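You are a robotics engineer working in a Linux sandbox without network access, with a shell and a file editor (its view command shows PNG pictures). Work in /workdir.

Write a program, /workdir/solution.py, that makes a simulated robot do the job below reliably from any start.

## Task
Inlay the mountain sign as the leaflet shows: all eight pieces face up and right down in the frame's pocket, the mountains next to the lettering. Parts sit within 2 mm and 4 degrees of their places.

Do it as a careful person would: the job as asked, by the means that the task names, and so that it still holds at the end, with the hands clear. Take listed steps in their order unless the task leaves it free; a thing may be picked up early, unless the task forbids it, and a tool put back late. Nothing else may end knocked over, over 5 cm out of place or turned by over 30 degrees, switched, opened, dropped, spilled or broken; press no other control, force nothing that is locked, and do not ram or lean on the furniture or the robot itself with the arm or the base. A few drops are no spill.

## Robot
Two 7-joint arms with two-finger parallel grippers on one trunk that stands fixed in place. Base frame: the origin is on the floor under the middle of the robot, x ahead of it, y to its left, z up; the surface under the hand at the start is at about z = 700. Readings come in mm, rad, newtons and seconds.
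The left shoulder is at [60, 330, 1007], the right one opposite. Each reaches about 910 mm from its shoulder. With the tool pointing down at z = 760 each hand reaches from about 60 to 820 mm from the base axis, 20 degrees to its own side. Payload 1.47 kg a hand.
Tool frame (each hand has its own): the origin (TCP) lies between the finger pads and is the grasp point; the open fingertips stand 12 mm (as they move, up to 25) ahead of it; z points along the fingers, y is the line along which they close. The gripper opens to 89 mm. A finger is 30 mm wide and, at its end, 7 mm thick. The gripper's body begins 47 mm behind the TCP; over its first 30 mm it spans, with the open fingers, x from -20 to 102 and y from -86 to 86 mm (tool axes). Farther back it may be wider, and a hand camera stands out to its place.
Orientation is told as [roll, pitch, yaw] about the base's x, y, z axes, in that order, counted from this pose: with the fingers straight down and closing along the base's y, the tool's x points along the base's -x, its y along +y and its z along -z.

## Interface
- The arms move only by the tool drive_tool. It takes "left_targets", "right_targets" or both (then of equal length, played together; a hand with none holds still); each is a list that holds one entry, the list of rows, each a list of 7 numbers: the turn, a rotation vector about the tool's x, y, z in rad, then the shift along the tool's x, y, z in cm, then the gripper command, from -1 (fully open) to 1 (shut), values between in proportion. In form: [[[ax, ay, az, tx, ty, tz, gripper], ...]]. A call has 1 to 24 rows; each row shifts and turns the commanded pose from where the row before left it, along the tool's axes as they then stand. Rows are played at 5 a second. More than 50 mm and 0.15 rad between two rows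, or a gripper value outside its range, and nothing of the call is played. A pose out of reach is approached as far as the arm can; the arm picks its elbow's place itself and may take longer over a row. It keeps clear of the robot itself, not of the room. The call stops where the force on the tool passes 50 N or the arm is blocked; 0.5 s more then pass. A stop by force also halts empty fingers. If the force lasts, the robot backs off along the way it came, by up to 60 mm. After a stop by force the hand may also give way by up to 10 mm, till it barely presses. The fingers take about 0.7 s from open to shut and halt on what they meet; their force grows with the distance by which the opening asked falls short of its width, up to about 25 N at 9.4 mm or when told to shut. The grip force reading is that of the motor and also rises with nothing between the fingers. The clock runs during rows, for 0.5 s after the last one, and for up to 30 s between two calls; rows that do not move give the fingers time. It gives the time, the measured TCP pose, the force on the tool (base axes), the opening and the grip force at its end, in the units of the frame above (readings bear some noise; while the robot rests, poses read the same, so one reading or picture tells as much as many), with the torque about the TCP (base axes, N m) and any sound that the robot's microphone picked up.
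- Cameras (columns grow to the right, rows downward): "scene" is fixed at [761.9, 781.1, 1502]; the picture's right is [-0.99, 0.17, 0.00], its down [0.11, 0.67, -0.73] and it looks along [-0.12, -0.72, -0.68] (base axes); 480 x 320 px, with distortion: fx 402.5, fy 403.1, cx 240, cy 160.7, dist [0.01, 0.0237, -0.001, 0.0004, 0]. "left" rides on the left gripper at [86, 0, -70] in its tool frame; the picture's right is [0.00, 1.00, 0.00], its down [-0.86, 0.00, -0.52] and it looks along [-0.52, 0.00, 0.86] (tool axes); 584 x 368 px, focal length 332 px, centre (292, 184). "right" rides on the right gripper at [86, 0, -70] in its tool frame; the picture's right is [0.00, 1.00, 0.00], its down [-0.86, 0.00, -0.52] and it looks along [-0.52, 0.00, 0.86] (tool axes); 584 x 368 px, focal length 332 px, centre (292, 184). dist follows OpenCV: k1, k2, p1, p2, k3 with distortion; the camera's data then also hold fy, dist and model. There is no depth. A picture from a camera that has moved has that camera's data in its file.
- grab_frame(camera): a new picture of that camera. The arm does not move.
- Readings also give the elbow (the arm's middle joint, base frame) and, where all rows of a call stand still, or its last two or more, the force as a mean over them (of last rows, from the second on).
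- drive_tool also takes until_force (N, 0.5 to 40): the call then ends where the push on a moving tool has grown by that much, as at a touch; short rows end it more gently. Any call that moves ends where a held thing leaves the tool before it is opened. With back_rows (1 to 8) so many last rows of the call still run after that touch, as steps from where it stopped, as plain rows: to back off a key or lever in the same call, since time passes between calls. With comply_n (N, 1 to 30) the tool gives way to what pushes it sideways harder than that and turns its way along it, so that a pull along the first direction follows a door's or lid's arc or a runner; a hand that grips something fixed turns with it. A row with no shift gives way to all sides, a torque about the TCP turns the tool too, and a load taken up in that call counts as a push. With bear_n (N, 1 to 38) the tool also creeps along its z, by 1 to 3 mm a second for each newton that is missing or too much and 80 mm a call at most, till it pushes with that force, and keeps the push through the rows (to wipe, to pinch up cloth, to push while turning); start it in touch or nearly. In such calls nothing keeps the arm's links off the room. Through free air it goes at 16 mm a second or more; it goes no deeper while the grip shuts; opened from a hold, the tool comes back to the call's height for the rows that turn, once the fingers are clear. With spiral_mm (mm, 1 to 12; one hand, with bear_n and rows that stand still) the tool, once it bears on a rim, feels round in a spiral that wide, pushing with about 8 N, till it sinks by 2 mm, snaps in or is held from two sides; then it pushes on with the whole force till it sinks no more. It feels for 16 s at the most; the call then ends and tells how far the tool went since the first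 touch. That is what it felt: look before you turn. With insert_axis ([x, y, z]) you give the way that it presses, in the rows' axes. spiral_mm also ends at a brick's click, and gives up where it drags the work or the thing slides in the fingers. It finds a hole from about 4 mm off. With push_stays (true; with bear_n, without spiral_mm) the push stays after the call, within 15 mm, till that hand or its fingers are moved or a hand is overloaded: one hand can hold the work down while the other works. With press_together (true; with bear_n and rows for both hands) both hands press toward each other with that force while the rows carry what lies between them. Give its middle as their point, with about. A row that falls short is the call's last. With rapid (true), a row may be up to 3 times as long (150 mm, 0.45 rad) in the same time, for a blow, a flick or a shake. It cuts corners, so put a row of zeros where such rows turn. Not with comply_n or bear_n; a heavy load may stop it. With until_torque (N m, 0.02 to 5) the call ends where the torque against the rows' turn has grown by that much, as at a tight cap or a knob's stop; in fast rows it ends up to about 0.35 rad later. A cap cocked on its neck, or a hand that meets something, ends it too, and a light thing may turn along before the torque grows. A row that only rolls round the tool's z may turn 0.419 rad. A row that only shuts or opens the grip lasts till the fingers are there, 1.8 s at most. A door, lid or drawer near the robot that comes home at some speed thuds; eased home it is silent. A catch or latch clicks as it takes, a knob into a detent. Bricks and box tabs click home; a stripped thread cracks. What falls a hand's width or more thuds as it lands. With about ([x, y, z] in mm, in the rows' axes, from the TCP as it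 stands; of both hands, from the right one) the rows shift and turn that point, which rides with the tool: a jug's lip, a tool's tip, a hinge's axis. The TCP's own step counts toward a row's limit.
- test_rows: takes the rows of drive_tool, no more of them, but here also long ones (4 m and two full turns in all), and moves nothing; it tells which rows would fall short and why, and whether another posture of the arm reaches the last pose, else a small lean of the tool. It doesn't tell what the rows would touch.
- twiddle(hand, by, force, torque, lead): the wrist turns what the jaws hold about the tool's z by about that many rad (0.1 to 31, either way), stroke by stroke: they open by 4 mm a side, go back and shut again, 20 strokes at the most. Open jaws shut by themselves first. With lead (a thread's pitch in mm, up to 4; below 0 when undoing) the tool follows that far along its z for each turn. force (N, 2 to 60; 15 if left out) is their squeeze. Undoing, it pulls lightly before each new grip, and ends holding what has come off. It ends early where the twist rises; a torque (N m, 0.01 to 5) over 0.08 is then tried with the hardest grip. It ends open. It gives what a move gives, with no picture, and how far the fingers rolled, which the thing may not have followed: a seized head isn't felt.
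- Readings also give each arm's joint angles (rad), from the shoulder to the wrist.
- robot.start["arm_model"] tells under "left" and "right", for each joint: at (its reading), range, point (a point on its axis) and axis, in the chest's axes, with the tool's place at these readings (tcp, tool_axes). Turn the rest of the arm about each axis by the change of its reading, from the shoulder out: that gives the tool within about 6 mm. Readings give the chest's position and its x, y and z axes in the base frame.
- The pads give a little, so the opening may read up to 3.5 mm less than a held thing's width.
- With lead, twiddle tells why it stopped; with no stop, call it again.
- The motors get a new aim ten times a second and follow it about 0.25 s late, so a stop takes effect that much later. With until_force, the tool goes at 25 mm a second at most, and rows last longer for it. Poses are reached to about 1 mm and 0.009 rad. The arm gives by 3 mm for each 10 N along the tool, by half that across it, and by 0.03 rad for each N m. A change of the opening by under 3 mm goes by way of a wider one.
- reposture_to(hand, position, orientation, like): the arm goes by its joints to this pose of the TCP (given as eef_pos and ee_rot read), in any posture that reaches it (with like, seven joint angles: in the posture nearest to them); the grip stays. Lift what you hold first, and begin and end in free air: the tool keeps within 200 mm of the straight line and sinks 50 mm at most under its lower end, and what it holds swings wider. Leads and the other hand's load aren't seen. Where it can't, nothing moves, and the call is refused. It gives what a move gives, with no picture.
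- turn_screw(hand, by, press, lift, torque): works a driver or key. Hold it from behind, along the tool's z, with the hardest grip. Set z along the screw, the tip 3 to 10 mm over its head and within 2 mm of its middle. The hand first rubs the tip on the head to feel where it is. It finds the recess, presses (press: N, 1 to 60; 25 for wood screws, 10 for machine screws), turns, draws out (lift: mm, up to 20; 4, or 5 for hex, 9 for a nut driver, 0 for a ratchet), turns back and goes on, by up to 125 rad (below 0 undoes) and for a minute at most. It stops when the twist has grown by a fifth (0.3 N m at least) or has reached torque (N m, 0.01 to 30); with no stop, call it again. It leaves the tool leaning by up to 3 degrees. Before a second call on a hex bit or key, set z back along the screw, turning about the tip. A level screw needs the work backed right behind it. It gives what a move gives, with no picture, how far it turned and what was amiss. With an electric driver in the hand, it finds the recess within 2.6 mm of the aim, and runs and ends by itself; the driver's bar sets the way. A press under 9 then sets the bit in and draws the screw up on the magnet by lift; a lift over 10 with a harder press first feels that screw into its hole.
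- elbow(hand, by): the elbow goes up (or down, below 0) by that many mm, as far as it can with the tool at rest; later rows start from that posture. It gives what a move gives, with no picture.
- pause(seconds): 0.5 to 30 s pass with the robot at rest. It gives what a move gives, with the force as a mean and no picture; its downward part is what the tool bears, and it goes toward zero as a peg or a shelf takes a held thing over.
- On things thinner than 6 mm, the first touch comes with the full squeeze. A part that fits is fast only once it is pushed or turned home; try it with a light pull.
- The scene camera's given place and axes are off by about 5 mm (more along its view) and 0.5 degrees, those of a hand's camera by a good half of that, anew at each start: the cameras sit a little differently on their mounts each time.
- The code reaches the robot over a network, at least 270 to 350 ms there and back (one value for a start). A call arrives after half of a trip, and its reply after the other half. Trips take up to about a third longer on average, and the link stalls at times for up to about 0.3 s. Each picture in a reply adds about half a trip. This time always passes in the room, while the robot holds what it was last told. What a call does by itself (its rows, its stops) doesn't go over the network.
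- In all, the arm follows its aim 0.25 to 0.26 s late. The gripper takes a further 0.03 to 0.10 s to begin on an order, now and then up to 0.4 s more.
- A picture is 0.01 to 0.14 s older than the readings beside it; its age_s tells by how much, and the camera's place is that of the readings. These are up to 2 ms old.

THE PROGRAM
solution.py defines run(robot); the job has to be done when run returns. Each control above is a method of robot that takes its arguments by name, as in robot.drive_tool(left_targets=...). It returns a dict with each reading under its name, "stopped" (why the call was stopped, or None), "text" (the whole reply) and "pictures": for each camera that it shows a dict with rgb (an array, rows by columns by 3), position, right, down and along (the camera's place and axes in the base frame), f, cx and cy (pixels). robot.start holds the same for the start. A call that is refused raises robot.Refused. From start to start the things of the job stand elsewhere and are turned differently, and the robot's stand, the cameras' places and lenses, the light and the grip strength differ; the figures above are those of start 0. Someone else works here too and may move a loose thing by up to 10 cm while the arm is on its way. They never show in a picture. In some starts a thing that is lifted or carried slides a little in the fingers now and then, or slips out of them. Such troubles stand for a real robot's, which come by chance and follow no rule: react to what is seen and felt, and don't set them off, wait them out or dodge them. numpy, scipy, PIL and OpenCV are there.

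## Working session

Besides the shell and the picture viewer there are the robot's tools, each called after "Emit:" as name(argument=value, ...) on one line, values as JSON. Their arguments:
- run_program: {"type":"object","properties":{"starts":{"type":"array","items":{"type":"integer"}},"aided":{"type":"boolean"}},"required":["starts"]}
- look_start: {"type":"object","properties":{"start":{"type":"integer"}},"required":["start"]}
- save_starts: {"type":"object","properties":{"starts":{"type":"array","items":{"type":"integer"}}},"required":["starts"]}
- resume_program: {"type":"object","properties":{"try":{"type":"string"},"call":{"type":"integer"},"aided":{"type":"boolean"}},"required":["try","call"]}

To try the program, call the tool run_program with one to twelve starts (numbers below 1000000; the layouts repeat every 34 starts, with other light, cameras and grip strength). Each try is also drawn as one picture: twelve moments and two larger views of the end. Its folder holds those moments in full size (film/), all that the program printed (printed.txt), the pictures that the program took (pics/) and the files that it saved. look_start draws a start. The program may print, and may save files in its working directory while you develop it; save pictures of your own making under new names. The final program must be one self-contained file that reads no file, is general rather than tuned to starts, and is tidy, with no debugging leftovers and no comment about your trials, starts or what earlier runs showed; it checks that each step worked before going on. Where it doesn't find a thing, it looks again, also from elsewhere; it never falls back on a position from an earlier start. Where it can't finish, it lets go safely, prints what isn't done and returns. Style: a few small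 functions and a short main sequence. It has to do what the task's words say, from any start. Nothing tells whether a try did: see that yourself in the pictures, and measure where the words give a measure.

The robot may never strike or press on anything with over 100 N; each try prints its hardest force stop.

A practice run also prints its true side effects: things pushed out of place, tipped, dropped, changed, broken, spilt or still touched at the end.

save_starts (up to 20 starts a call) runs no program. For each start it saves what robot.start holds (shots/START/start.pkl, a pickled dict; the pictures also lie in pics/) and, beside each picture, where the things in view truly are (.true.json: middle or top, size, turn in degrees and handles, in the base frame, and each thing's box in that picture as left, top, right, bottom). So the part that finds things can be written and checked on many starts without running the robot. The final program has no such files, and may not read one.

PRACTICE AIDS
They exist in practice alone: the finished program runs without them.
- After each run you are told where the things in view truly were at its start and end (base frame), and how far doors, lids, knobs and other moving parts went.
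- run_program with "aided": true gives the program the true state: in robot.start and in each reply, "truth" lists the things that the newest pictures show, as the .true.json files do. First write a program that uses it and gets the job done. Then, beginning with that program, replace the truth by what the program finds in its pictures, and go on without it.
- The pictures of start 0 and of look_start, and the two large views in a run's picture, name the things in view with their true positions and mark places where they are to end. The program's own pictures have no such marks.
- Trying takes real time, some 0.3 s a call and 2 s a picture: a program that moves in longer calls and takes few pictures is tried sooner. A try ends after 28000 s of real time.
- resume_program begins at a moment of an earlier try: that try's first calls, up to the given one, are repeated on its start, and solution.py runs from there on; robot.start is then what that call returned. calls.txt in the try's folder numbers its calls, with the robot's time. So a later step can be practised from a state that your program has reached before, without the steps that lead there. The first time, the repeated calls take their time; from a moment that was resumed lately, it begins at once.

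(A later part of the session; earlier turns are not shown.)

Emit:
run_program(starts=[34,39,42,45,51,56])

```text
start 34: the program ran to its end; ended at 1320 s after 650 calls; force stops 0; side effects: none; picture: runs/026_start34/film.png
truly, at the start (base frame, mm): maple sign frame middle [589.0, -118.0, 710.0], turned -121.0 degrees; brown mountain piece middle [486.0, -264.0, 712.0], turned 119.0 degrees; blue sky piece middle [370.0, -93.0, 709.0], turned -105.0 degrees; red mountain piece middle [585.0, 115.0, 712.0], turned -136.0 degrees; blue sky piece middle [648.0, 180.0, 709.0], turned -112.0 degrees; brown mountain piece middle [425.0, -29.0, 712.0], turned -149.0 degrees; blue sky piece middle [654.0, 36.0, 709.0], turned -126.0 degrees; red mountain piece middle [782.0, -72.0, 712.0], turned -137.0 degrees; blue sky piece middle [490.0, 20.0, 709.0], turned -143.0 degrees
truly, at the end (base frame, mm): maple sign frame middle [588.0, -116.0, 710.0], turned -121.0 degrees; brown mountain piece middle [613.0, -61.0, 725.0], turned -121.0 degrees; blue sky piece middle [641.0, -78.0, 722.0], turned -121.0 degrees; red mountain piece middle [593.0, -95.0, 725.0], turned -121.0 degrees; blue sky piece middle [627.0, -116.0, 722.0], turned -121.0 degrees; brown mountain piece middle [569.0, -129.0, 725.0], turned -121.0 degrees; blue sky piece middle [605.0, -150.0, 722.0], turned -121.0 degrees; red mountain piece middle [548.0, -163.0, 725.0], turned -121.0 degrees; blue sky piece middle [578.0, -180.0, 722.0], turned -121.0 degrees
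truly, parts that move: sanding disc turns from 0 (shut) to 360 (open) degrees: 0 at the start, 0 to 0 on the way, 0 at the end
.00 39.70 57.70 <-2.1 9.5 36.6 az -90.0 z 0.00,0.00> None
[622 1261s]   at right <582.4 -158.8 833.9 az 142.1 z 0.01,-0.01> stretch 477 roll 0.99/0.91
[624 1267s]   gentle 1.70 4.60
[625 1268s] gripped 39.40 39.70 <0.1 0.4 -0.5 yaw 0.1 tilt -0.0,-0.1> [0.10 0.50 0.90]
  STOP stopped in row 8 (right hand): the held thing left the tool; the commanded pose is now the measured one
Looking again: the blue sky piece 4 slipped out of the fingers.
[628 1274s]   at right <685.3 -169.0 954.4 az 149.8 z 0.00,0.01> stretch 601 roll 0.78/0.71
[629 1274s] frame [0.73 0.00] <587.7 -116.5 699.6 yaw -120.7 tilt -0.0,0.0>
[634 1282s]   at right <599.5 -233.8 878.8 az 105.1 z -0.04,0.14> stretch 491 roll 1.33/1.24
[637 1286s]   at right <570.0 -166.2 927.2 az 60.0 z -0.15,-0.26> stretch 546 roll 2.54/2.40
[638 1286s]     rank 2.52 0.65 <584.3 -185.7 712.6 yaw -121.1 tilt -0.0,0.0>
[638 1286s]     rank 2.52 0.65 <584.3 -185.7 712.6 yaw -121.1 tilt -0.0,-0.0>
[638 1286s]     rank 2.52 0.65 <584.3 -185.7 712.6 yaw -121.1 tilt -0.0,-0.0>
[638 1286s]     rank 2.52 0.65 <584.3 -185.7 712.6 yaw -121.1 tilt -0.0,-0.0>
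[638 1286s] located blue sky piece 4 2.52 0.65 <584.3 -185.7 712.6 yaw -121.1 tilt -0.0,0.0> <-0.8 -0.2 0.0 yaw -0.5 tilt -0.0,-0.0>
[641 1302s] touched -0.19 [0.40 0.60 0.50] stopped in row 12 (right hand): the force on the tool changed by as mu
[645 1307s] frame [0.39 0.00] <595.2 -103.3 699.6 yaw -120.8 tilt 0.0,-0.0>
[646 1311s]   at right <312.2 -348.1 1040.8 az 40.4 z -0.00,-0.00> stretch 332 roll 2.37/2.55
[648 1315s]   at left <664.9 268.9 1041.5 az -135.0 z 0.00,0.00> stretch 601 roll -0.89/-0.91
[649 1315s] frame [0.69 0.46 0.00] <585.7 -116.8 699.6 yaw -120.9 tilt 0.0,0.0>
[649 1315s] inspect brown mountain piece 1 0.90 0.86 <-2.0 0.9 0.0 yaw -0.5 tilt -0.0,-0.0>
[649 1315s] inspect red mountain piece 2 0.92 0.92 <-2.3 1.0 0.0 yaw -0.2 tilt -0.0,-0.0>
[649 1315s] inspect brown mountain piece 3 0.65 0.90 <-1.4 1.0 0.0 yaw 0.1 tilt -0.0,0.0>
[649 1315s] inspect red mountain piece 4 0.69 0.93 <-1.9 1.2 0.0 yaw 0.6 tilt -0.0,-0.0>
[649 1315s] inspect blue sky piece 1 0.64 0.78 <-2.3 1.6 0.0 yaw -0.6 tilt -0.0,-0.0>
[649 1315s] inspect blue sky piece 2 0.48 0.93 <-0.8 1.8 0.0 yaw -0.0 tilt -0.0,0.0>
[649 1315s] inspect blue sky piece 3 0.66 0.89 <-1.4 2.5 -0.0 yaw -0.1 tilt -0.0,-0.0>
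[649 1315s] inspect blue sky piece 4 0.56 0.96 <-2.1 1.4 0.0 yaw -0.4 tilt -0.0,0.0>
[650 1320s]   at left <310.3 347.3 1041.0 az -120.2 z -0.00,-0.00> stretch 331 roll -0.97/-0.98

start 39: the program ran to its end; ended at 1007 s after 507 calls; force stops 0; side effects: none; picture: runs/026_start39/film.png
truly, at the start (base frame, mm): maple sign frame middle [614.0, -8.0, 710.0], turned -145.0 degrees; brown mountain piece middle [565.0, -171.0, 712.0], turned -133.0 degrees; blue sky piece middle [398.0, 27.0, 709.0], turned 66.0 degrees; red mountain piece middle [595.0, 207.0, 712.0], turned -131.0 degrees; blue sky piece middle [651.0, 271.0, 709.0], turned -90.0 degrees; brown mountain piece middle [466.0, 56.0, 712.0], turned -134.0 degrees; blue sky piece middle [709.0, 137.0, 709.0], turned -121.0 degrees; red mountain piece middle [835.0, 31.0, 712.0], turned -134.0 degrees; blue sky piece middle [509.0, 139.0, 709.0], turned -148.0 degrees; cast cap lifter middle [780.0, 253.0, 711.0], turned -121.0 degrees
truly, at the end (base frame, mm): maple sign frame middle [613.0, -7.0, 710.0], turned -145.0 degrees; brown mountain piece middle [659.0, 33.0, 725.0], turned -145.0 degrees; blue sky piece middle [678.0, 7.0, 722.0], turned -145.0 degrees; red mountain piece middle [627.0, 10.0, 725.0], turned -145.0 degrees; blue sky piece middle [649.0, -21.0, 722.0], turned -145.0 degrees; brown mountain piece middle [592.0, -9.0, 725.0], turned -145.0 degrees; blue sky piece middle [616.0, -44.0, 722.0], turned -145.0 degrees; red mountain piece middle [559.0, -32.0, 725.0], turned -145.0 degrees; blue sky piece middle [578.0, -60.0, 722.0], turned -145.0 degrees
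truly, parts that move: sanding disc turns from 0 (shut) to 360 (open) degrees: 0 at the start, 0 to 0 on the way, 0 at the end
0.4,0.4> -0.14 [3.10 -2.70 1.90] False
[477 948s] touched -0.15 [-0.50 1.00 1.40] stopped in row 11 (left hand): the force on the tool changed by as muc
[479 955s]   at left <311.9 347.6 1041.0 az 169.8 z 0.00,0.00> stretch 332 roll 0.25/0.10
[479 955s] PLAN blue sky piece 4 right 0.40 39.70 57.70 <-2.1 9.5 36.6 az 90.0 z 0.00,0.00> None
[481 960s]   at right <517.4 123.6 795.6 az -58.2 z -0.00,0.00> stretch 569 roll -1.35/-1.28
[482 960s]   track blue sky piece 4 [0.97] <0.8 0.4 0.0 yaw 0.0 tilt -0.0,0.0>
[484 965s]   track blue sky piece 4 [0.72 0.72] <0.1 0.7 0.0 yaw 0.1 tilt -0.0,-0.0>
[486 968s]   gentle 1.90 7.80
[487 969s] gripped 39.60 39.70 <0.7 0.4 0.1 yaw -0.1 tilt 0.3,0.0> [-0.70 -0.80 0.60]
[489 972s]   watch blue sky piece 4 0.67 <0.3 -0.5 0.0 yaw -0.0 tilt -0.0,0.1>
[489 972s]   slid? 0.77 2.15 <0.0 -1.0 1.4 yaw -0.0 tilt 0.0,0.2>
[490 976s]   at right <586.4 -81.6 781.9 az -55.0 z 0.01,-0.00> stretch 505 roll -1.74/-1.67
[491 976s]   watch blue sky piece 4 0.84 <-0.0 -0.1 0.1 yaw 0.0 tilt -0.0,-0.1>
[491 976s]   track frame [0.94] <0.4 -0.1 -0.0 yaw -0.2 tilt 0.0,0.0>
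[494 981s]   watch blue sky piece 4 0.92 <0.0 -0.1 0.1 yaw -0.0 tilt -0.0,0.0>
[494 981s]   track frame [0.96] <0.0 -0.3 -0.0 yaw 0.0 tilt 0.0,-0.0>
[496 985s] aimed <-0.7 -0.7 2.1 yaw 0.1 tilt 0.0,-0.2> 3.88 [-0.40 -1.90 -0.30] False
[497 987s] entered <-0.6 -1.0 -1.8 yaw 0.1 tilt -0.2,-0.2> -0.02 [-2.40 -0.90 4.40] False
[498 988s] rested <-0.6 -1.0 -1.8 yaw 0.1 tilt -0.2,-0.2> -0.02 [-1.50 -1.40 3.10] False
[502 996s] touched -0.05 [-0.40 0.40 0.80] stopped in row 12 (right hand): the force on the tool changed by as mu
[506 1001s] frame [0.76] <613.6 -7.1 699.5 yaw -145.2 tilt -0.0,-0.0>
[506 1001s] inspect brown mountain piece 1 0.58 0.90 <-0.9 -0.4 0.0 yaw 0.7 tilt -0.0,0.0>
[506 1001s] inspect red mountain piece 2 0.61 0.91 <-0.7 -0.1 0.0 yaw 0.1 tilt -0.0,0.0>
[506 1001s] inspect brown mountain piece 3 0.77 0.89 <-1.1 -0.1 0.0 yaw 0.2 tilt -0.0,0.0>
[506 1001s] inspect red mountain piece 4 0.78 0.89 <-0.7 -0.5 0.0 yaw -0.2 tilt 0.0,0.0>
[506 1001s] inspect blue sky piece 1 0.62 0.75 <-0.9 0.7 0.0 yaw -0.2 tilt -0.0,-0.0>
[506 1001s] inspect blue sky piece 2 0.41 0.84 <-0.8 0.9 -0.0 yaw 4.0 tilt -0.0,-0.0>
[506 1001s] inspect blue sky piece 3 0.71 0.82 <-0.8 -0.1 0.0 yaw -0.5 tilt 0.0,-0.0>
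[506 1001s] inspect blue sky piece 4 0.59 0.83 <-0.6 -0.6 -0.0 yaw 0.3 tilt -0.0,-0.0>
[507 1007s]   at right <310.4 -347.6 1040.4 az -89.8 z -0.00,0.00> stretch 331 roll -1.65/-1.56

start 42: the program ran to its end; ended at 1117 s after 571 calls; force stops 0; side effects: none; picture: runs/026_start42/film.png
truly, at the start (base frame, mm): maple sign frame middle [635.0, 285.0, 710.0], turned -90.0 degrees; brown mountain piece middle [665.0, 128.0, 712.0], turned -65.0 degrees; blue sky piece middle [500.0, 155.0, 709.0], turned -90.0 degrees; red mountain piece middle [477.0, 447.0, 712.0], turned -92.0 degrees; blue sky piece middle [454.0, 511.0, 709.0], turned -90.0 degrees; brown mountain piece middle [480.0, 232.0, 712.0], turned -100.0 degrees; blue sky piece middle [641.0, 442.0, 709.0], turned -71.0 degrees; red mountain piece middle [756.0, 454.0, 712.0], turned -86.0 degrees; blue sky piece middle [486.0, 339.0, 709.0], turned -107.0 degrees; cast cap lifter middle [573.0, 581.0, 711.0], turned -76.0 degrees; cast cap lifter middle [593.0, 690.0, 711.0], turned -88.0 degrees; cast cap lifter middle [573.0, 799.0, 711.0], turned -100.0 degrees
truly, at the end (base frame, mm): maple sign frame middle [635.0, 285.0, 710.0], turned -90.0 degrees; brown mountain piece middle [629.0, 345.0, 725.0], turned -90.0 degrees; blue sky piece middle [661.0, 345.0, 722.0], turned -90.0 degrees; red mountain piece middle [629.0, 306.0, 725.0], turned -90.0 degrees; blue sky piece middle [667.0, 305.0, 722.0], turned -90.0 degrees; brown mountain piece middle [624.0, 266.0, 725.0], turned -90.0 degrees; blue sky piece middle [667.0, 266.0, 722.0], turned -90.0 degrees; red mountain piece middle [624.0, 226.0, 725.0], turned -90.0 degrees; blue sky piece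 middle [659.0, 226.0, 722.0], turned -90.0 degrees
truly, parts that move: sanding disc turns from 0 (shut) to 360 (open) degrees: 0 at the start, 0 to 0 on the way, 0 at the end
3 az -60.0 z 0.08,-0.13> stretch 439 roll -1.94/-1.91
[542 1052s]     rank 2.73 0.86 <626.1 243.4 737.2 yaw -101.0 tilt 1.6,-0.1>
[542 1052s]     rank 2.73 0.86 <626.1 243.4 737.2 yaw -101.0 tilt 1.6,-0.1>
[542 1052s]     rank 2.73 0.86 <626.1 243.4 737.2 yaw -101.1 tilt 1.6,-0.1>
[542 1052s]     rank 2.71 0.85 <626.1 243.4 737.2 yaw -101.1 tilt 1.6,-0.1>
[542 1052s] located blue sky piece 4 2.73 0.86 <626.1 243.4 737.2 yaw -101.0 tilt 1.6,-0.1> <-23.6 -41.1 24.5 yaw -10.9 tilt 1.6,-0.1>
[542 1052s] PLAN blue sky piece 4 left 0.31 39.70 57.70 <-2.1 8.6 37.6 az -90.0 z -0.00,0.07> None
[544 1067s]   at left <631.1 247.4 834.9 az 169.2 z 0.06,-0.04> stretch 489 roll 0.09/-0.04
[546 1073s]   gentle 2.10 4.00
[547 1075s] gripped 39.80 39.70 <0.2 -0.2 0.6 yaw -0.1 tilt 0.1,0.2> [-0.60 0.20 0.10]
[549 1077s]   watch blue sky piece 4 0.68 <0.0 -0.2 0.0 yaw 0.0 tilt -0.0,-0.2>
[549 1077s]   slid? 0.81 0.94 <-0.0 -0.5 -0.1 yaw 0.3 tilt -0.2,-0.8>
[551 1080s]   watch blue sky piece 4 0.81 <-0.0 -0.1 0.0 yaw 0.0 tilt -0.0,-0.2>
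[551 1080s]   track frame [0.91] <-2.8 -0.5 -0.0 yaw 0.0 tilt -0.0,-0.0>
[557 1088s]   watch blue sky piece 4 0.75 <-0.0 -0.0 0.0 yaw 0.0 tilt -0.0,-0.2>
[557 1088s]   track frame [1.00] <0.0 -0.5 -0.0 yaw -0.0 tilt -0.0,-0.0>
[560 1093s] aimed <-0.6 -0.0 2.6 yaw 0.2 tilt 0.2,0.5> 3.87 [2.30 -1.50 0.10] False
[561 1096s] entered <-0.6 -0.4 -1.3 yaw 0.2 tilt 0.1,0.3> 0.02 [0.60 -2.10 2.90] False
[562 1097s] rested <-0.6 -0.4 -1.3 yaw 0.2 tilt 0.1,0.3> 0.02 [0.10 -1.60 3.40] False
[566 1106s] touched -0.28 [-0.70 -0.60 -0.40] stopped in row 12 (left hand): the force on the tool changed by as muc
[570 1111s] frame [0.74 0.00] <634.5 284.3 699.6 yaw -90.1 tilt 0.0,0.0>
[570 1111s] inspect brown mountain piece 1 0.50 0.90 <-1.7 1.0 0.0 yaw 3.8 tilt 0.0,-0.0>
[570 1111s] inspect red mountain piece 2 0.88 0.93 <-0.8 0.3 0.0 yaw 0.1 tilt -0.0,-0.0>
[570 1111s] inspect brown mountain piece 3 0.86 0.91 <-1.2 0.1 0.0 yaw 0.3 tilt 0.0,0.0>
[570 1111s] inspect red mountain piece 4 0.60 0.92 <-1.5 -0.1 0.0 yaw -0.6 tilt 0.0,-0.0>
[570 1111s] inspect blue sky piece 1 0.72 0.93 <-0.2 0.6 0.0 yaw 0.5 tilt -0.0,-0.0>
[570 1111s] inspect blue sky piece 2 0.43 0.97 <-0.3 -1.1 0.0 yaw 0.2 tilt 0.0,-0.0>
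[570 1111s] inspect blue sky piece 3 0.80 1.00 <-0.6 0.1 0.0 yaw -0.2 tilt 0.0,-0.0>
[570 1111s] inspect blue sky piece 4 0.65 0.98 <-0.7 -0.0 0.0 yaw 0.4 tilt 0.0,-0.0>
[571 1116s]   at left <310.2 343.7 1042.0 az -159.7 z -0.01,0.00> stretch 332 roll -0.30/-0.26

start 45: the program ran to its end; ended at 1174 s after 605 calls; force stops 0; side effects: none; picture: runs/026_start45/film.png
truly, at the start (base frame, mm): maple sign frame middle [676.0, -134.0, 710.0], turned -132.0 degrees; brown mountain piece middle [536.0, -224.0, 712.0], turned -137.0 degrees; blue sky piece middle [471.0, -125.0, 709.0], turned -119.0 degrees; red mountain piece middle [654.0, 84.0, 712.0], turned -139.0 degrees; blue sky piece middle [703.0, 174.0, 709.0], turned -118.0 degrees; brown mountain piece middle [526.0, -8.0, 712.0], turned -121.0 degrees; blue sky piece middle [740.0, 11.0, 709.0], turned -118.0 degrees; red mountain piece middle [814.0, -66.0, 712.0], turned -136.0 degrees; blue sky piece middle [611.0, 5.0, 709.0], turned -127.0 degrees
truly, at the end (base frame, mm): maple sign frame middle [676.0, -134.0, 710.0], turned -132.0 degrees; brown mountain piece middle [712.0, -85.0, 725.0], turned -132.0 degrees; blue sky piece middle [736.0, -106.0, 722.0], turned -132.0 degrees; red mountain piece middle [685.0, -114.0, 725.0], turned -132.0 degrees; blue sky piece middle [715.0, -141.0, 722.0], turned -132.0 degrees; brown mountain piece middle [656.0, -141.0, 725.0], turned -132.0 degrees; blue sky piece middle [687.0, -170.0, 722.0], turned -132.0 degrees; red mountain piece middle [629.0, -171.0, 725.0], turned -132.0 degrees; blue sky piece middle [655.0, -194.0, 722.0], turned -132.0 degrees
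ilt -1.2,-1.0>
[576 1108s]     rank 2.62 0.85 <623.3 -78.1 720.2 yaw -122.5 tilt -1.2,-0.7>
[576 1108s]     rank 2.60 0.83 <623.4 -78.2 720.2 yaw -122.7 tilt -1.1,-0.6>
[576 1108s]     rank 2.59 0.83 <623.3 -78.2 720.2 yaw -122.7 tilt -1.1,-0.6>
[576 1108s] located blue sky piece 4 2.64 0.88 <623.0 -77.8 720.1 yaw -122.3 tilt -1.2,-1.0> <-68.2 -109.8 7.7 yaw 9.6 tilt -1.2,-1.0>
[576 1108s] PLAN blue sky piece 4 right 0.92 39.70 51.70 <-2.1 8.6 37.6 az 90.0 z 0.00,0.07> None
[579 1128s]   at right <627.3 -78.9 817.5 az -32.0 z 0.05,-0.01> stretch 536 roll -2.13/-1.93
[584 1137s]   gentle 2.10 4.20
[585 1139s] gripped 39.80 39.70 <0.4 -0.2 -0.5 yaw 0.1 tilt -0.2,-0.1> [0.40 -0.20 0.30]
[587 1141s]   watch blue sky piece 4 0.66 <0.7 0.1 0.1 yaw -0.0 tilt 0.0,1.3>
[587 1141s]   slid? 0.91 2.93 <0.8 0.8 -0.1 yaw 0.5 tilt 0.4,3.1>
[588 1144s]   at right <667.1 -211.6 782.2 az -41.9 z 0.04,-0.03> stretch 534 roll -2.18/-2.10
[589 1144s]   watch blue sky piece 4 0.82 <-0.0 0.5 0.1 yaw 0.0 tilt -0.0,0.1>
[589 1144s]   track frame [0.90] <0.4 -0.2 0.0 yaw -0.0 tilt 0.0,0.0>
[592 1149s]   watch blue sky piece 4 0.76 <-0.0 -0.0 0.1 yaw 0.0 tilt 0.0,0.1>
[592 1149s]   track frame [1.00] <0.2 -0.3 -0.0 yaw 0.0 tilt 0.0,0.0>
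[594 1152s] aimed <-0.5 -0.6 2.2 yaw -0.0 tilt -0.1,0.0> 4.56 [0.20 -0.70 0.10] False
[595 1155s] entered <-0.5 -0.2 -2.3 yaw 0.0 tilt -0.2,-0.1> -0.01 [-1.90 -0.40 3.80] False
[596 1156s] rested <-0.5 -0.2 -2.4 yaw 0.0 tilt -0.2,0.0> -0.04 [-1.10 0.60 2.40] False
[600 1164s] touched 0.02 [0.00 -0.30 -0.40] stopped in row 12 (right hand): the force on the tool changed by as mu
[604 1169s] frame [0.78 0.00 -0.07] <676.2 -135.0 699.3 yaw -132.0 tilt 0.0,0.0>
[604 1169s] inspect brown mountain piece 1 0.74 0.91 <-0.5 -0.5 0.0 yaw -0.6 tilt -0.0,0.0>
[604 1169s] inspect red mountain piece 2 0.58 0.91 <-0.8 -0.2 -0.0 yaw -0.0 tilt -0.0,-0.0>
[604 1169s] inspect brown mountain piece 3 0.83 0.89 <-1.1 -0.2 0.0 yaw -0.1 tilt -0.0,0.0>
[604 1169s] inspect red mountain piece 4 0.70 0.87 <-1.0 -0.1 -0.0 yaw -0.2 tilt -0.0,-0.0>
[604 1169s] inspect blue sky piece 1 0.64 0.79 <-0.8 0.5 0.0 yaw -0.2 tilt -0.0,-0.0>
[604 1169s] inspect blue sky piece 2 0.55 0.86 <-0.8 1.2 -0.0 yaw 2.8 tilt -0.0,-0.0>
[604 1169s] inspect blue sky piece 3 0.71 0.82 <-0.7 -0.0 0.0 yaw -0.8 tilt 0.0,-0.0>
[604 1169s] inspect blue sky piece 4 0.52 0.76 <0.4 -0.0 -0.0 yaw 1.9 tilt -0.0,-0.0>
[605 1174s]   at right <309.1 -348.4 1040.4 az -59.6 z -0.00,-0.00> stretch 330 roll -2.17/-2.19

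start 51: the program ran to its end; ended at 1304 s after 648 calls; force stops 0; side effects: none; picture: runs/026_start51/film.png
truly, at the start (base frame, mm): maple sign frame middle [647.0, -112.0, 710.0], turned -133.0 degrees; brown mountain piece middle [560.0, -246.0, 712.0], turned -108.0 degrees; blue sky piece middle [455.0, -144.0, 709.0], turned -110.0 degrees; red mountain piece middle [631.0, 91.0, 712.0], turned -145.0 degrees; blue sky piece middle [717.0, 187.0, 709.0], turned -114.0 degrees; brown mountain piece middle [477.0, -29.0, 712.0], turned -121.0 degrees; blue sky piece middle [763.0, 18.0, 709.0], turned -132.0 degrees; red mountain piece middle [851.0, -50.0, 712.0], turned -146.0 degrees; blue sky piece middle [562.0, 0.0, 709.0], turned -146.0 degrees; cast cap lifter middle [816.0, 147.0, 711.0], turned -121.0 degrees
truly, at the end (base frame, mm): maple sign frame middle [647.0, -111.0, 710.0], turned -133.0 degrees; brown mountain piece middle [683.0, -62.0, 725.0], turned -133.0 degrees; blue sky piece middle [706.0, -84.0, 722.0], turned -133.0 degrees; red mountain piece middle [656.0, -91.0, 725.0], turned -133.0 degrees; blue sky piece middle [684.0, -118.0, 722.0], turned -133.0 degrees; brown mountain piece middle [626.0, -118.0, 725.0], turned -133.0 degrees; blue sky piece middle [657.0, -147.0, 722.0], turned -133.0 degrees; red mountain piece middle [599.0, -146.0, 725.0], turned -133.0 degrees; blue sky piece middle [624.0, -171.0, 722.0], turned -133.0 degrees
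,0.0> -0.26 [3.70 -1.00 1.90] False
[610 1235s] rested <-0.0 -0.7 -2.2 yaw -0.1 tilt -0.1,0.0> -0.26 [3.80 -1.70 2.50] False
[614 1243s] touched -0.21 [0.00 -0.20 0.70] stopped in row 13 (right hand): the force on the tool changed by as mu
[615 1245s] PLAN blue sky piece 4 right 0.00 39.70 57.70 <-2.1 9.5 36.6 az 90.0 z 0.00,0.00> None
[618 1253s]   at right <562.7 -1.4 795.0 az -62.1 z 0.00,0.00> stretch 525 roll -1.48/-1.07
[620 1254s]   track blue sky piece 4 [0.97] <0.4 0.5 0.0 yaw -0.0 tilt 0.0,0.0>
[622 1259s]   track blue sky piece 4 [0.88] <0.4 0.5 -0.0 yaw 0.1 tilt -0.0,-0.0>
[624 1262s]   gentle 1.80 5.90
[625 1264s] gripped 39.50 39.70 <-0.0 0.7 -0.0 yaw 0.0 tilt 0.2,0.1> [-0.50 -0.10 -0.30]
[627 1266s]   watch blue sky piece 4 0.72 <-0.1 -0.1 0.1 yaw 0.0 tilt -0.0,0.3>
[627 1266s]   slid? 0.85 2.48 <0.1 0.3 -0.5 yaw 0.3 tilt 0.0,1.9>
[628 1270s]   at right <636.2 -189.0 781.2 az -43.2 z -0.00,0.00> stretch 518 roll -2.15/-1.90
[630 1271s]   watch blue sky piece 4 0.77 <0.0 -0.3 0.1 yaw 0.0 tilt 0.0,0.5>
[630 1271s]   track frame [0.93] <0.8 0.8 0.0 yaw -0.1 tilt -0.0,-0.0>
[633 1276s]   watch blue sky piece 4 0.75 <0.0 -0.0 0.0 yaw 0.0 tilt 0.0,0.3>
[633 1276s]   track frame [1.00] <-0.2 -0.2 -0.0 yaw 0.1 tilt 0.0,0.0>
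[637 1282s] aimed <-1.0 -1.0 2.0 yaw -0.0 tilt -0.1,0.2> 3.55 [1.90 -2.70 0.50] False
[638 1285s] entered <-0.7 -1.5 -1.8 yaw 0.1 tilt -0.1,0.2> -0.27 [-2.60 -2.90 4.00] False
[639 1286s] rested <-0.7 -1.5 -1.7 yaw 0.1 tilt -0.1,0.2> -0.17 [-0.40 -2.60 0.10] False
[643 1293s] touched -0.41 [-0.70 -0.10 0.90] stopped in row 12 (right hand): the force on the tool changed by as mu
[647 1298s] frame [0.77] <647.1 -110.7 699.7 yaw -133.5 tilt -0.0,-0.0>
[647 1298s] inspect brown mountain piece 1 0.48 0.90 <-0.6 -0.4 0.0 yaw 0.2 tilt -0.0,0.0>
[647 1298s] inspect red mountain piece 2 0.81 0.92 <-0.5 -0.3 0.0 yaw -0.3 tilt -0.0,0.0>
[647 1298s] inspect brown mountain piece 3 0.68 0.89 <-0.8 -0.4 0.0 yaw 0.4 tilt -0.0,0.0>
[647 1298s] inspect red mountain piece 4 0.69 0.90 <-1.1 -0.3 0.0 yaw 0.7 tilt 0.0,0.0>
[647 1298s] inspect blue sky piece 1 0.63 0.79 <-0.6 -0.4 0.0 yaw -0.3 tilt -0.0,0.0>
[647 1298s] inspect blue sky piece 2 0.50 0.85 <-0.0 1.0 0.0 yaw 3.9 tilt -0.0,-0.0>
[647 1298s] inspect blue sky piece 3 0.74 0.83 <-0.5 3.3 -0.0 yaw -0.8 tilt 0.0,0.0>
[647 1298s] inspect blue sky piece 4 0.67 0.83 <-0.5 0.1 0.0 yaw 0.4 tilt 0.0,-0.0>
[648 1304s]   at right <309.3 -345.3 1040.0 az -80.0 z 0.00,-0.00> stretch 328 roll -1.80/-1.86

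start 56: the program ran to its end; ended at 930 s after 493 calls; force stops 0; side effects: none; picture: runs/026_start56/film.png
truly, at the start (base frame, mm): maple sign frame middle [654.0, -32.0, 710.0], turned -135.0 degrees; brown mountain piece middle [489.0, -90.0, 712.0], turned -126.0 degrees; blue sky piece middle [443.0, -22.0, 709.0], turned 133.0 degrees; red mountain piece middle [660.0, 168.0, 712.0], turned -145.0 degrees; blue sky piece middle [732.0, 261.0, 709.0], turned -129.0 degrees; brown mountain piece middle [512.0, 63.0, 712.0], turned -138.0 degrees; blue sky piece middle [756.0, 106.0, 709.0], turned -137.0 degrees; red mountain piece middle [819.0, 45.0, 712.0], turned -150.0 degrees; blue sky piece middle [589.0, 114.0, 709.0], turned -126.0 degrees
truly, at the end (base frame, mm): maple sign frame middle [651.0, -39.0, 710.0], turned -135.0 degrees; brown mountain piece middle [690.0, 8.0, 725.0], turned -135.0 degrees; blue sky piece middle [712.0, -14.0, 722.0], turned -135.0 degrees; red mountain piece middle [661.0, -20.0, 725.0], turned -135.0 degrees; blue sky piece middle [688.0, -47.0, 722.0], turned -135.0 degrees; brown mountain piece middle [630.0, -45.0, 725.0], turned -135.0 degrees; blue sky piece middle [660.0, -75.0, 722.0], turned -135.0 degrees; red mountain piece middle [602.0, -73.0, 725.0], turned -135.0 degrees; blue sky piece middle [626.0, -98.0, 722.0], turned -135.0 degrees

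[455 866s] rested <-0.7 -1.2 -2.9 yaw 0.1 tilt -0.1,0.1> 0.15 [1.00 -0.60 2.50] False
[459 874s] touched -0.12 [-0.60 0.30 0.30] stopped in row 12 (right hand): the force on the tool changed by as mu
[460 876s] PLAN blue sky piece 4 right 0.00 39.70 57.70 <-2.1 9.5 36.6 az 90.0 z 0.00,0.00> None
[462 879s]   at right <603.7 104.9 795.8 az -37.1 z -0.01,0.00> stretch 622 roll -1.82/-1.77
[463 879s]   track blue sky piece 4 [0.97] <0.8 0.6 0.0 yaw 0.6 tilt -0.0,-0.0>
[465 884s]   track blue sky piece 4 [0.94] <-0.1 0.7 0.0 yaw 0.2 tilt -0.0,-0.0>
[467 887s]   gentle 2.10 6.00
[468 888s] gripped 39.80 39.70 <0.1 0.4 -0.8 yaw -0.5 tilt 0.1,0.2> [0.90 0.00 0.60]
[470 891s]   watch blue sky piece 4 0.75 <0.1 -0.1 0.1 yaw 0.0 tilt 0.0,0.8>
[471 895s]   at right <635.8 -116.3 781.3 az -44.9 z -0.01,0.00> stretch 542 roll -2.01/-1.97
[472 895s]   watch blue sky piece 4 0.71 <-0.0 -0.1 0.1 yaw 0.1 tilt 0.0,0.2>
[472 895s]   slid? 0.85 2.86 <-0.5 -0.7 1.3 yaw 0.0 tilt -0.1,-1.5>
[472 895s]   track frame [0.95] <-0.0 0.2 0.0 yaw -0.2 tilt 0.0,0.0>
[478 902s]   watch blue sky piece 4 0.64 <0.1 0.3 0.0 yaw 0.1 tilt -0.0,-0.3>
[478 902s]   slid? 0.43 17.24 <-0.7 4.5 4.2 yaw 0.1 tilt -0.1,1.4>
[478 902s]   track frame [1.00] <-0.0 0.1 0.0 yaw 0.0 tilt -0.0,-0.0>
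[482 908s] aimed <0.7 0.1 2.3 yaw 0.1 tilt 0.1,0.2> 4.73 [0.10 -0.70 -0.40] False
[483 911s] entered <-0.2 0.4 -2.3 yaw 0.1 tilt -0.0,0.3> 0.16 [-1.90 -1.70 3.10] False
[484 912s] rested <-0.3 0.4 -2.3 yaw 0.1 tilt -0.0,0.4> 0.17 [-0.50 -1.30 3.30] False
[488 920s] touched 0.08 [0.40 -0.60 1.40] stopped in row 13 (right hand): the force on the tool changed by as mu
[492 924s] frame [0.78] <650.7 -38.6 699.4 yaw -135.4 tilt 0.0,-0.0>
[492 924s] inspect brown mountain piece 1 0.62 0.90 <-0.5 -0.6 0.0 yaw 0.5 tilt -0.0,0.0>
[492 924s] inspect red mountain piece 2 0.83 0.91 <-0.8 -0.4 -0.0 yaw -0.3 tilt -0.0,0.0>
[492 924s] inspect brown mountain piece 3 0.68 0.89 <-0.7 -0.3 -0.0 yaw 0.8 tilt 0.0,-0.0>
[492 924s] inspect red mountain piece 4 0.77 0.90 <-1.0 -0.8 0.0 yaw 1.3 tilt 0.0,0.0>
[492 924s] inspect blue sky piece 1 0.67 0.75 <-0.7 -0.8 0.0 yaw -0.0 tilt -0.0,-0.0>
[492 924s] inspect blue sky piece 2 0.55 0.83 <-0.2 1.0 -0.0 yaw 2.1 tilt 0.0,-0.0>
[492 924s] inspect blue sky piece 3 0.67 0.82 <-1.0 2.5 -0.0 yaw -0.5 tilt 0.0,-0.0>
[492 924s] inspect blue sky piece 4 0.64 0.80 <-0.7 -0.2 -0.0 yaw 0.5 tilt -0.0,-0.0>
[493 930s]   at right <310.4 -348.6 1042.6 az -79.7 z -0.00,-0.00> stretch 333 roll -1.82/-1.69
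```

```bash
cd /workdir; for s in 34 39 42 45 51 56; do echo == $s; grep -E "Looking again|TIGHT|nudge|STOP|Not done|Giving|located|PLAN|slid |laid" runs/026_start$s/printed.txt | grep -v "on purpose\|STOP.*left the tool" | sed -E 's/(blue|brown|red) (sky|mountain) piece /\2/; s/Looking again/!!/' | awk '{ if ($3=="located") {print $1,"loc",$4,$5,$6,$9,$10,$11,$12,$13} else if ($3=="PLAN") {print $1,"PLAN",$4,$5,$6,$7,$8,($NF=="None"?"slot":"table " $(NF-4) " " $(NF-3) " " $(NF-2) " " $(NF-1) " " $NF)} else print }' | tr '\n' '|' | cut -c1-3300; echo; done
```

```text
== 34
[84 PLAN mountain1 right 0.00 39.70 46.70 slot|!!: the fingers met something beside the mountain1.|[103 loc mountain1 2.73 0.84 699.3 yaw 119.9 tilt 0.0,0.0>|[103 PLAN mountain1 right 1.09 50.67 68.67 table 699.3 yaw -150.7 tilt 0.0,0.0>|[118 224s] laid <0.3 -0.7 -0.1 yaw -0.2 tilt 0.2,-0.3>|[120 PLAN mountain1 right 0.00 39.70 57.70 slot|[148 loc mountain1 2.71 0.83 735.7 az -20.0 z 0.90,0.43>|[148 PLAN mountain1 right 3.18 24.00 42.00 table 713.8 yaw -120.7 tilt 36.9,-0.0>|[160 335s] laid <1.1 -0.6 0.3 yaw 0.1 tilt 0.1,0.3>|[175 loc mountain1 2.67 0.79 699.3 yaw -115.3 tilt -0.0,0.0>|[175 PLAN mountain1 right 0.00 39.70 57.70 slot|!!: the mountain1 slipped out of the fingers.|[201 loc mountain1 2.53 0.66 712.3 yaw -119.3 tilt 0.0,-0.0>|[201 PLAN mountain1 right 0.00 39.70 57.70 slot|[228 PLAN mountain2 right 0.00 39.70 57.70 slot|[252 loc mountain2 2.79 0.90 699.3 yaw -138.1 tilt -0.0,0.0>|[252 PLAN mountain2 right 0.00 39.70 51.70 slot|[275 PLAN mountain3 right 0.00 39.70 57.70 slot|!!: the mountain3 is not where it was.|[290 loc mountain3 2.89 0.97 699.5 yaw -149.5 tilt -0.0,0.0>|[290 PLAN mountain3 right 0.00 39.70 57.70 slot|[316 loc mountain3 2.79 0.88 699.5 yaw -152.1 tilt -0.0,-0.0>|[316 PLAN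 mountain3 right 0.00 39.70 57.70 slot|[342 PLAN mountain4 right 2.91 65.51 83.51 table 699.6 yaw -90.7 tilt 0.0,0.0>|[357 744s] laid <-0.1 0.3 -0.1 yaw -0.0 tilt 0.1,-0.0>|[359 PLAN mountain4 right 0.00 39.70 57.70 slot|[386 loc mountain4 2.57 0.79 699.6 yaw -87.3 tilt 0.0,-0.0>|[386 PLAN mountain4 right 0.00 39.70 57.70 slot|[412 PLAN sky1 right 0.20 39.70 57.70 slot|[437 loc sky1 2.76 0.96 737.3 yaw -116.8 tilt 0.1,-0.1>|[437 PLAN sky1 right 0.00 39.70 57.70 slot|[470 PLAN sky2 left 0.31 39.70 57.70 table 699.6 yaw -120.7 tilt 0.0,0.0>|[484 990s] laid <-0.1 0.5 0.3 yaw 0.2 tilt 0.0,0.2>|[488 PLAN sky2 right 0.40 39.70 57.70 slot|[513 loc sky2 2.75 0.91 737.4 yaw -120.5 tilt 0.6,0.9>|[513 PLAN sky2 right 0.00 39.70 57.70 slot|[540 PLAN sky3 right 0.00 39.70 57.70 slot|[566 loc sky3 2.95 0.86 699.6 yaw -119.4 tilt -0.0,-0.0>|[566 PLAN sky3 right 0.00 39.70 57.70 slot|[591 PLAN sky4 right 0.00 39.70 57.70 slot|[619 loc sky4 2.54 0.99 736.9 yaw -127.7 tilt -0.2,0.7>|[619 PLAN sky4 right 0.00 39.70 57.70 slot|!!: the sky4 slipped out of the fingers.|[638 loc sky4 2.52 0.65 712.6 yaw -121.1 tilt -0.0,0.0>|

== 39
[83 PLAN mountain1 right 1.42 39.70 57.70 slot|[111 loc mountain1 2.64 0.79 709.5 yaw -139.3 tilt -33.3,0.7>|[111 PLAN mountain1 right 1.93 50.67 68.67 table 699.5 yaw -115.1 tilt 0.0,0.0>|[121 227s] laid <-0.2 -0.3 1.0 yaw 0.1 tilt -0.1,0.4>|[123 PLAN mountain1 right 0.47 39.70 57.70 slot|[160 PLAN mountain2 left 0.70 39.70 57.70 slot|[186 loc mountain2 2.50 0.78 699.4 yaw -148.3 tilt 0.0,-0.0>|[186 PLAN mountain2 left 0.00 39.70 57.70 slot|[210 PLAN mountain3 left 0.00 39.70 57.70 slot|[236 PLAN mountain4 left 3.03 48.70 66.70 table 699.4 yaw -145.1 tilt 0.0,0.0>|[250 476s] laid <-0.2 0.3 0.0 yaw -0.3 tilt 0.1,0.1>|[252 PLAN mountain4 left 0.00 39.70 57.70 slot|[278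 loc mountain4 2.48 0.75 713.2 yaw -159.1 tilt -35.7,-5.8>|[278 PLAN mountain4 left 1.30 65.51 83.51 table 699.4 yaw -145.1 tilt 0.0,0.0>|[290 566s] laid <0.3 0.5 1.2 yaw -0.2 tilt -0.0,0.0>|[292 PLAN mountain4 left 0.00 39.70 57.70 slot|[316 PLAN sky1 left 0.75 39.70 57.70 slot|[340 loc sky1 2.67 0.90 727.8 yaw 147.5 tilt -16.5,17.2>|[342 PLAN sky1 right 0.94 39.70 57.70 table 699.4 yaw -145.1 tilt 0.0,0.0>|[353 706s] laid <-0.0 0.2 0.9 yaw -0.1 tilt -0.1,0.0>|[355 PLAN sky1 right 0.59 39.70 57.70 slot|[380 PLAN sky2 left 0.80 39.70 57.70 slot|[404 loc sky2 2.96 0.86 699.4 yaw -120.1 tilt -0.0,-0.0>|[404 PLAN sky2 left 0.40 39.70 57.70 slot|[432 PLAN sky3 left 0.20 39.70 57.70 slot|[455 loc sky3 2.32 0.87 737.9 yaw -138.8 tilt -1.5,-0.4>|[455 PLAN sky3 left 0.08 39.70 57.70 slot|[479 PLAN sky4 right 0.40 39.70 57.70 slot|

== 42
[88 PLAN mountain1 left 0.51 39.70 57.70 slot|[112 loc mountain1 2.62 0.80 713.8 yaw -69.4 tilt -1.5,0.6>|[112 PLAN mountain1 left 0.00 39.70 57.70 slot|[136 PLAN mountain2 left 0.00 39.70 57.70 slot|[162 PLAN mountain3 left 0.00 39.70 57.70 slot|[185 loc mountain3 2.82 0.88 699.6 yaw -98.1 tilt 0.0,-0.0>|[185 PLAN mountain3 left 0.00 39.70 57.70 slot|[212 PLAN mountain4 left 2.57 65.51 83.51 table 699.6 yaw -90.1 tilt 0.0,0.0>|[225 416s] laid <-0.1 1.0 -0.1 yaw -0.4 tilt 0.1,-0.1>|[227 PLAN mountain4 left 0.00 39.70 57.70 slot|[253 loc mountain4 2.66 0.87 708.6 yaw -97.6 tilt 32.6,0.4>|[253 PLAN mountain4 left 1.32 48.70 66.70 table 699.6 yaw -89.9 tilt 0.0,0.0>|!!: the mountain4 slipped out of the fingers.|[275 loc mountain4 2.75 0.91 699.6 yaw -110.4 tilt 0.0,0.0>|[275 PLAN mountain4 left 0.00 39.70 57.70 slot|[297 PLAN sky1 left 0.00 39.70 57.70 slot|[320 loc sky1 2.83 0.92 717.3 yaw -95.2 tilt -1.4,23.8>|[320 PLAN sky1 left 0.29 39.70 57.70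 table 699.6 yaw -90.0 tilt 0.0,0.0>|[333 660s] laid <-0.1 0.2 1.0 yaw 0.0 tilt 0.1,-0.1>|[335 PLAN sky1 left 0.00 39.70 57.70 slot|[362 PLAN sky2 left 0.00 39.70 57.70 slot|[387 PLAN sky3 left 1.19 70.66 88.66 table 699.6 yaw -90.0 tilt 0.0,0.0>|[402 784s] laid <-0.7 0.0 -0.0 yaw -0.1 tilt -0.2,0.2>|[404 PLAN sky3 left 0.00 39.70 57.70 slot|[430 loc sky3 2.38 0.85 734.2 yaw -101.3 tilt 2.2,-8.4>|[430 PLAN sky3 left 0.25 39.70 57.70 table 699.6 yaw -90.0 tilt 0.0,0.0>|[441 870s] laid <-0.0 0.8 0.2 yaw 0.1 tilt -0.1,0.1>|[443 PLAN sky3 left 0.00 39.70 57.70 slot|!!: the sky3 slipped out of the fingers.|[469 loc sky3 2.96 0.89 699.6 yaw -89.8 tilt -0.0,-0.0>|[469 PLAN sky3 left 0.00 39.70 57.70 slot|[496 PLAN sky4 left 0.48 39.70 57.70 slot|[522 loc sky4 2.78 0.91 737.5 yaw -95.3 tilt 1.4,0.4>|[522 PLAN sky4 left 0.20 39.70 57.70 slot|!!: the sky4 slipped out of the fingers.|[542 loc sky4 2.73 0.86 737.2 yaw -101.0 tilt 1.6,-0.1>|[542 PLAN sky4 left 0.31 39.70 57.70 slot|

== 45
[86 PLAN mountain1 right 0.23 39.70 57.70 slot|[115 loc mountain1 2.69 0.90 720.8 yaw -136.6 tilt 0.4,0.4>|[115 PLAN mountain1 right 0.22 39.70 57.70 slot|[154 PLAN mountain2 left 0.30 39.70 57.70 table 699.3 yaw -161.9 tilt 0.0,0.0>|[170 308s] laid <-0.8 1.7 0.2 yaw -0.2 tilt 0.0,0.1>|[174 PLAN mountain2 right 0.40 39.70 57.70 slot|[201 loc mountain2 2.54 0.94 726.3 yaw -154.5 tilt -0.8,16.9>|[201 PLAN mountain2 right 0.03 39.70 57.70 table 699.3 yaw -132.0 tilt 0.0,0.0>|[213 402s] laid <0.2 0.2 0.8 yaw 0.3 tilt -0.3,0.2>|[215 PLAN mountain2 right 0.00 39.70 57.70 slot|[240 PLAN mountain3 right 0.00 39.70 57.70 slot|[266 PLAN mountain4 right 3.75 49.63 61.63 table 699.2 yaw -131.9 tilt 0.0,0.0>|[280 521s] laid <0.2 0.3 0.1 yaw -0.1 tilt -0.0,-0.2>|[282 PLAN mountain4 right 0.00 39.70 57.70 slot|[307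 loc mountain4 1.94 0.74 714.5 yaw -131.8 tilt -0.5,34.3>|[307 PLAN mountain4 right 0.13 39.70 57.70 table 699.2 yaw -132.0 tilt 0.0,0.0>|[318 609s] laid <-0.3 0.5 2.6 yaw -0.1 tilt -0.2,0.1>|[320 PLAN mountain4 right 0.00 39.70 57.70 slot|[347 PLAN sky1 right 0.06 39.70 57.70 table 699.2 yaw -131.9 tilt 0.0,0.0>|[364 695s] laid <-0.8 -0.3 0.1 yaw 0.2 tilt 0.0,-0.2>|[366 PLAN sky1 right 1.12 39.70 57.70 slot|[392 loc sky1 2.69 0.87 720.6 yaw -131.4 tilt 0.3,0.1>|[392 PLAN sky1 right 1.11 39.70 57.70 slot|[418 PLAN sky2 left 0.31 39.70 57.70 table 699.2 yaw -132.0 tilt 0.0,0.0>|[432 829s] laid <-0.1 -0.4 -0.1 yaw 0.0 tilt -0.0,-0.2>|[436 PLAN sky2 right 0.67 39.70 57.70 slot|[462 loc sky2 2.60 0.75 737.4 yaw -131.4 tilt -0.0,0.7>|[462 PLAN sky2 right 0.27 39.70 57.70 slot|[484 PLAN sky3 left 1.29 39.70 57.70 table 699.3 yaw -102.0 tilt 0.0,0.0>|[498 966s] laid <0.4 -0.3 -0.0 yaw 0.2 tilt 0.1,0.1>|[502 PLAN sky3 right 0.40 39.70 57.70 slot|[526 loc sky3 2.75 0.87 721.6 yaw -118.4 tilt 0.2,-1.0>|[526 PLAN sky3 right 0.00 39.70 57.70 slot|[549 PLAN sky4 right 0.88 39.70 57.70 slot|[576 loc sky4 2.64 0.88 720.1 yaw -122.3 tilt -1.2,-1.0>|[576 PLAN sky4 right 0.92 39.70 51.70 slot|

== 51
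[84 PLAN mountain1 right 0.00 39.70 57.70 slot|[110 loc mountain1 2.75 0.84 699.4 yaw -100.2 tilt -0.0,0.0>|[110 PLAN mountain1 right 1.97 39.70 51.70 table 699.4 yaw -133.1 tilt 0.0,0.0>|[125 234s] laid <-1.4 1.0 0.6 yaw -0.0 tilt -0.2,0.5>|[127 PLAN mountain1 right 0.00 39.70 57.70 slot|[161 PLAN mountain2 left 0.30 39.70 57.70 table 699.3 yaw -162.9 tilt 0.0,0.0>|[175 332s] laid <-0.3 0.7 0.3 yaw 0.1 tilt -0.2,-0.2>|[179 PLAN mountain2 right 0.40 39.70 57.70 slot|[206 loc mountain2 2.64 0.97 711.2 yaw -152.6 tilt -0.4,21.6>|[206 PLAN mountain2 right 0.02 39.70 57.70 table 699.3 yaw -133.2 tilt 0.0,0.0>|[218 432s] laid <-1.5 -0.6 1.6 yaw -0.1 tilt -0.1,0.0>|[220 PLAN mountain2 right 0.00 39.70 57.70 slot|[245 PLAN mountain3 right 0.00 39.70 57.70 slot|[271 loc mountain3 2.64 0.94 721.0 yaw -129.3 tilt -0.3,0.3>|[271 PLAN mountain3 right 0.00 39.70 57.70 slot|[296 PLAN mountain4 right 4.19 48.70 60.70 table 699.6 yaw -133.1 tilt 0.0,0.0>|[313 610s] laid <-0.6 0.6 3.0 yaw 0.0 tilt -0.4,0.3>|[315 PLAN mountain4 right 0.00 39.70 57.70 slot|!!: the mountain4 slipped out of the fingers.|[339 loc mountain4 2.77 0.95 699.6 yaw -158.5 tilt 0.0,0.0>|[339 PLAN mountain4 right 0.20 39.70 57.70 slot|[367 loc mountain4 2.02 0.95 715.6 yaw -144.5 tilt -7.9,30.6>|[367 PLAN mountain4 right 0.39 39.70 57.70 table 699.6 yaw -133.3 tilt 0.0,0.0>|[379 764s] laid <-0.4 -0.3 1.2 yaw 0.0 tilt 0.1,0.0>|[381 PLAN mountain4 right 0.00 39.70 57.70 slot|[407 PLAN sky1 right 0.55 39.70 57.70 slot|!!: the sky1 slipped out of the fingers.|[430 loc sky1 2.88 0.86 699.6 yaw -106.7 tilt 0.0,0.0>|[430 PLAN sky1 right 0.55 39.70 57.70 slot|!!: the sky1 slipped out of the fingers.|[451 loc sky1 2.89 0.87 699.6 yaw -101.4 tilt 0.0,0.0>|[451 PLAN sky1 right 0.55 39.70 57.70 slot|[475 loc sky1 2.75 0.96 736.9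 yaw -126.4 tilt 1.0,-0.1>|[475 PLAN sky1 right 0.54 39.70 57.70 slot|[501 PLAN sky2 left 0.31 39.70 57.70 table 699.6 yaw -133.3 tilt 0.0,0.0>|[515 1042s] laid <0.5 1.3 -0.7 yaw -0.1 tilt -0.0,0.2>|[518 PLAN sky2 right 0.40 39.70 57.70 slot|[544 loc sky2 2.70 0.93 736.7 yaw -133.4 tilt 0.2,1.0>|[544 PLAN sky2 right 0.00 39.70 57.70 slot|[569 PLAN sky3 left 1.17 39.70 57.70 table 699.7 yaw -163.4 tilt 0.0,0.0>|[585 1187s] laid <1.1 0.3 -0.0 yaw -0.0 tilt -0.3,-0.0>|[588 PLAN sky3 right 0.40 39.70 57.70 slot|[615 PLAN sky4 right 0.00 39.70 57.70 slot|

== 56
[92 PLAN mountain1 left 0.90 39.70 57.70 slot|[116 loc mountain1 2.66 0.84 721.0 yaw -122.5 tilt -1.7,0.4>|[116 PLAN mountain1 left 0.20 39.70 57.70 slot|[143 PLAN mountain2 left 0.20 39.70 57.70 slot|[167 loc mountain2 2.74 0.95 699.9 yaw -145.1 tilt -1.3,-1.2>|[167 PLAN mountain2 left 0.20 39.70 57.70 slot|[189 PLAN mountain3 left 0.00 39.70 57.70 slot|[213 loc mountain3 2.58 0.85 701.1 yaw -168.6 tilt -1.5,-0.9>|[213 PLAN mountain3 left 0.20 39.70 57.70 slot|[234 PLAN mountain4 left 1.94 39.70 57.70 table 699.2 yaw -135.2 tilt 0.0,0.0>|[249 460s] laid <-0.6 -0.4 0.1 yaw 0.1 tilt -0.1,0.0>|[252 PLAN mountain4 left 0.00 39.70 57.70 slot|[281 PLAN sky1 left 1.62 39.70 57.70 slot|[309 PLAN sky2 left 1.39 39.70 57.70 slot|[334 loc sky2 2.41 0.81 699.2 yaw -134.4 tilt -5.1,-2.4>|[334 PLAN sky2 left 5.63 69.30 87.30 table 699.2 yaw -135.4 tilt 0.0,0.0>|!!: the fingers missed the sky2.|[357 loc sky2 2.80 0.82 700.6 yaw -134.8 tilt 1.2,0.5>|[359 PLAN sky2 right 3.55 69.30 87.30 table 699.2 yaw -137.9 tilt 0.0,0.0>|[372 715s] laid <-0.5 0.3 1.5 yaw -0.2 tilt -0.2,-0.0>|[375 PLAN sky2 right 0.47 39.70 57.70 slot|[409 PLAN sky3 left 1.40 39.70 57.70 slot|[434 loc sky3 2.12 0.89 737.1 yaw -137.7 tilt -0.9,-0.4>|[435 PLAN sky3 right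 0.40 39.70 57.70 slot|[460 PLAN sky4 right 0.00 39.70 57.70 slot|
```

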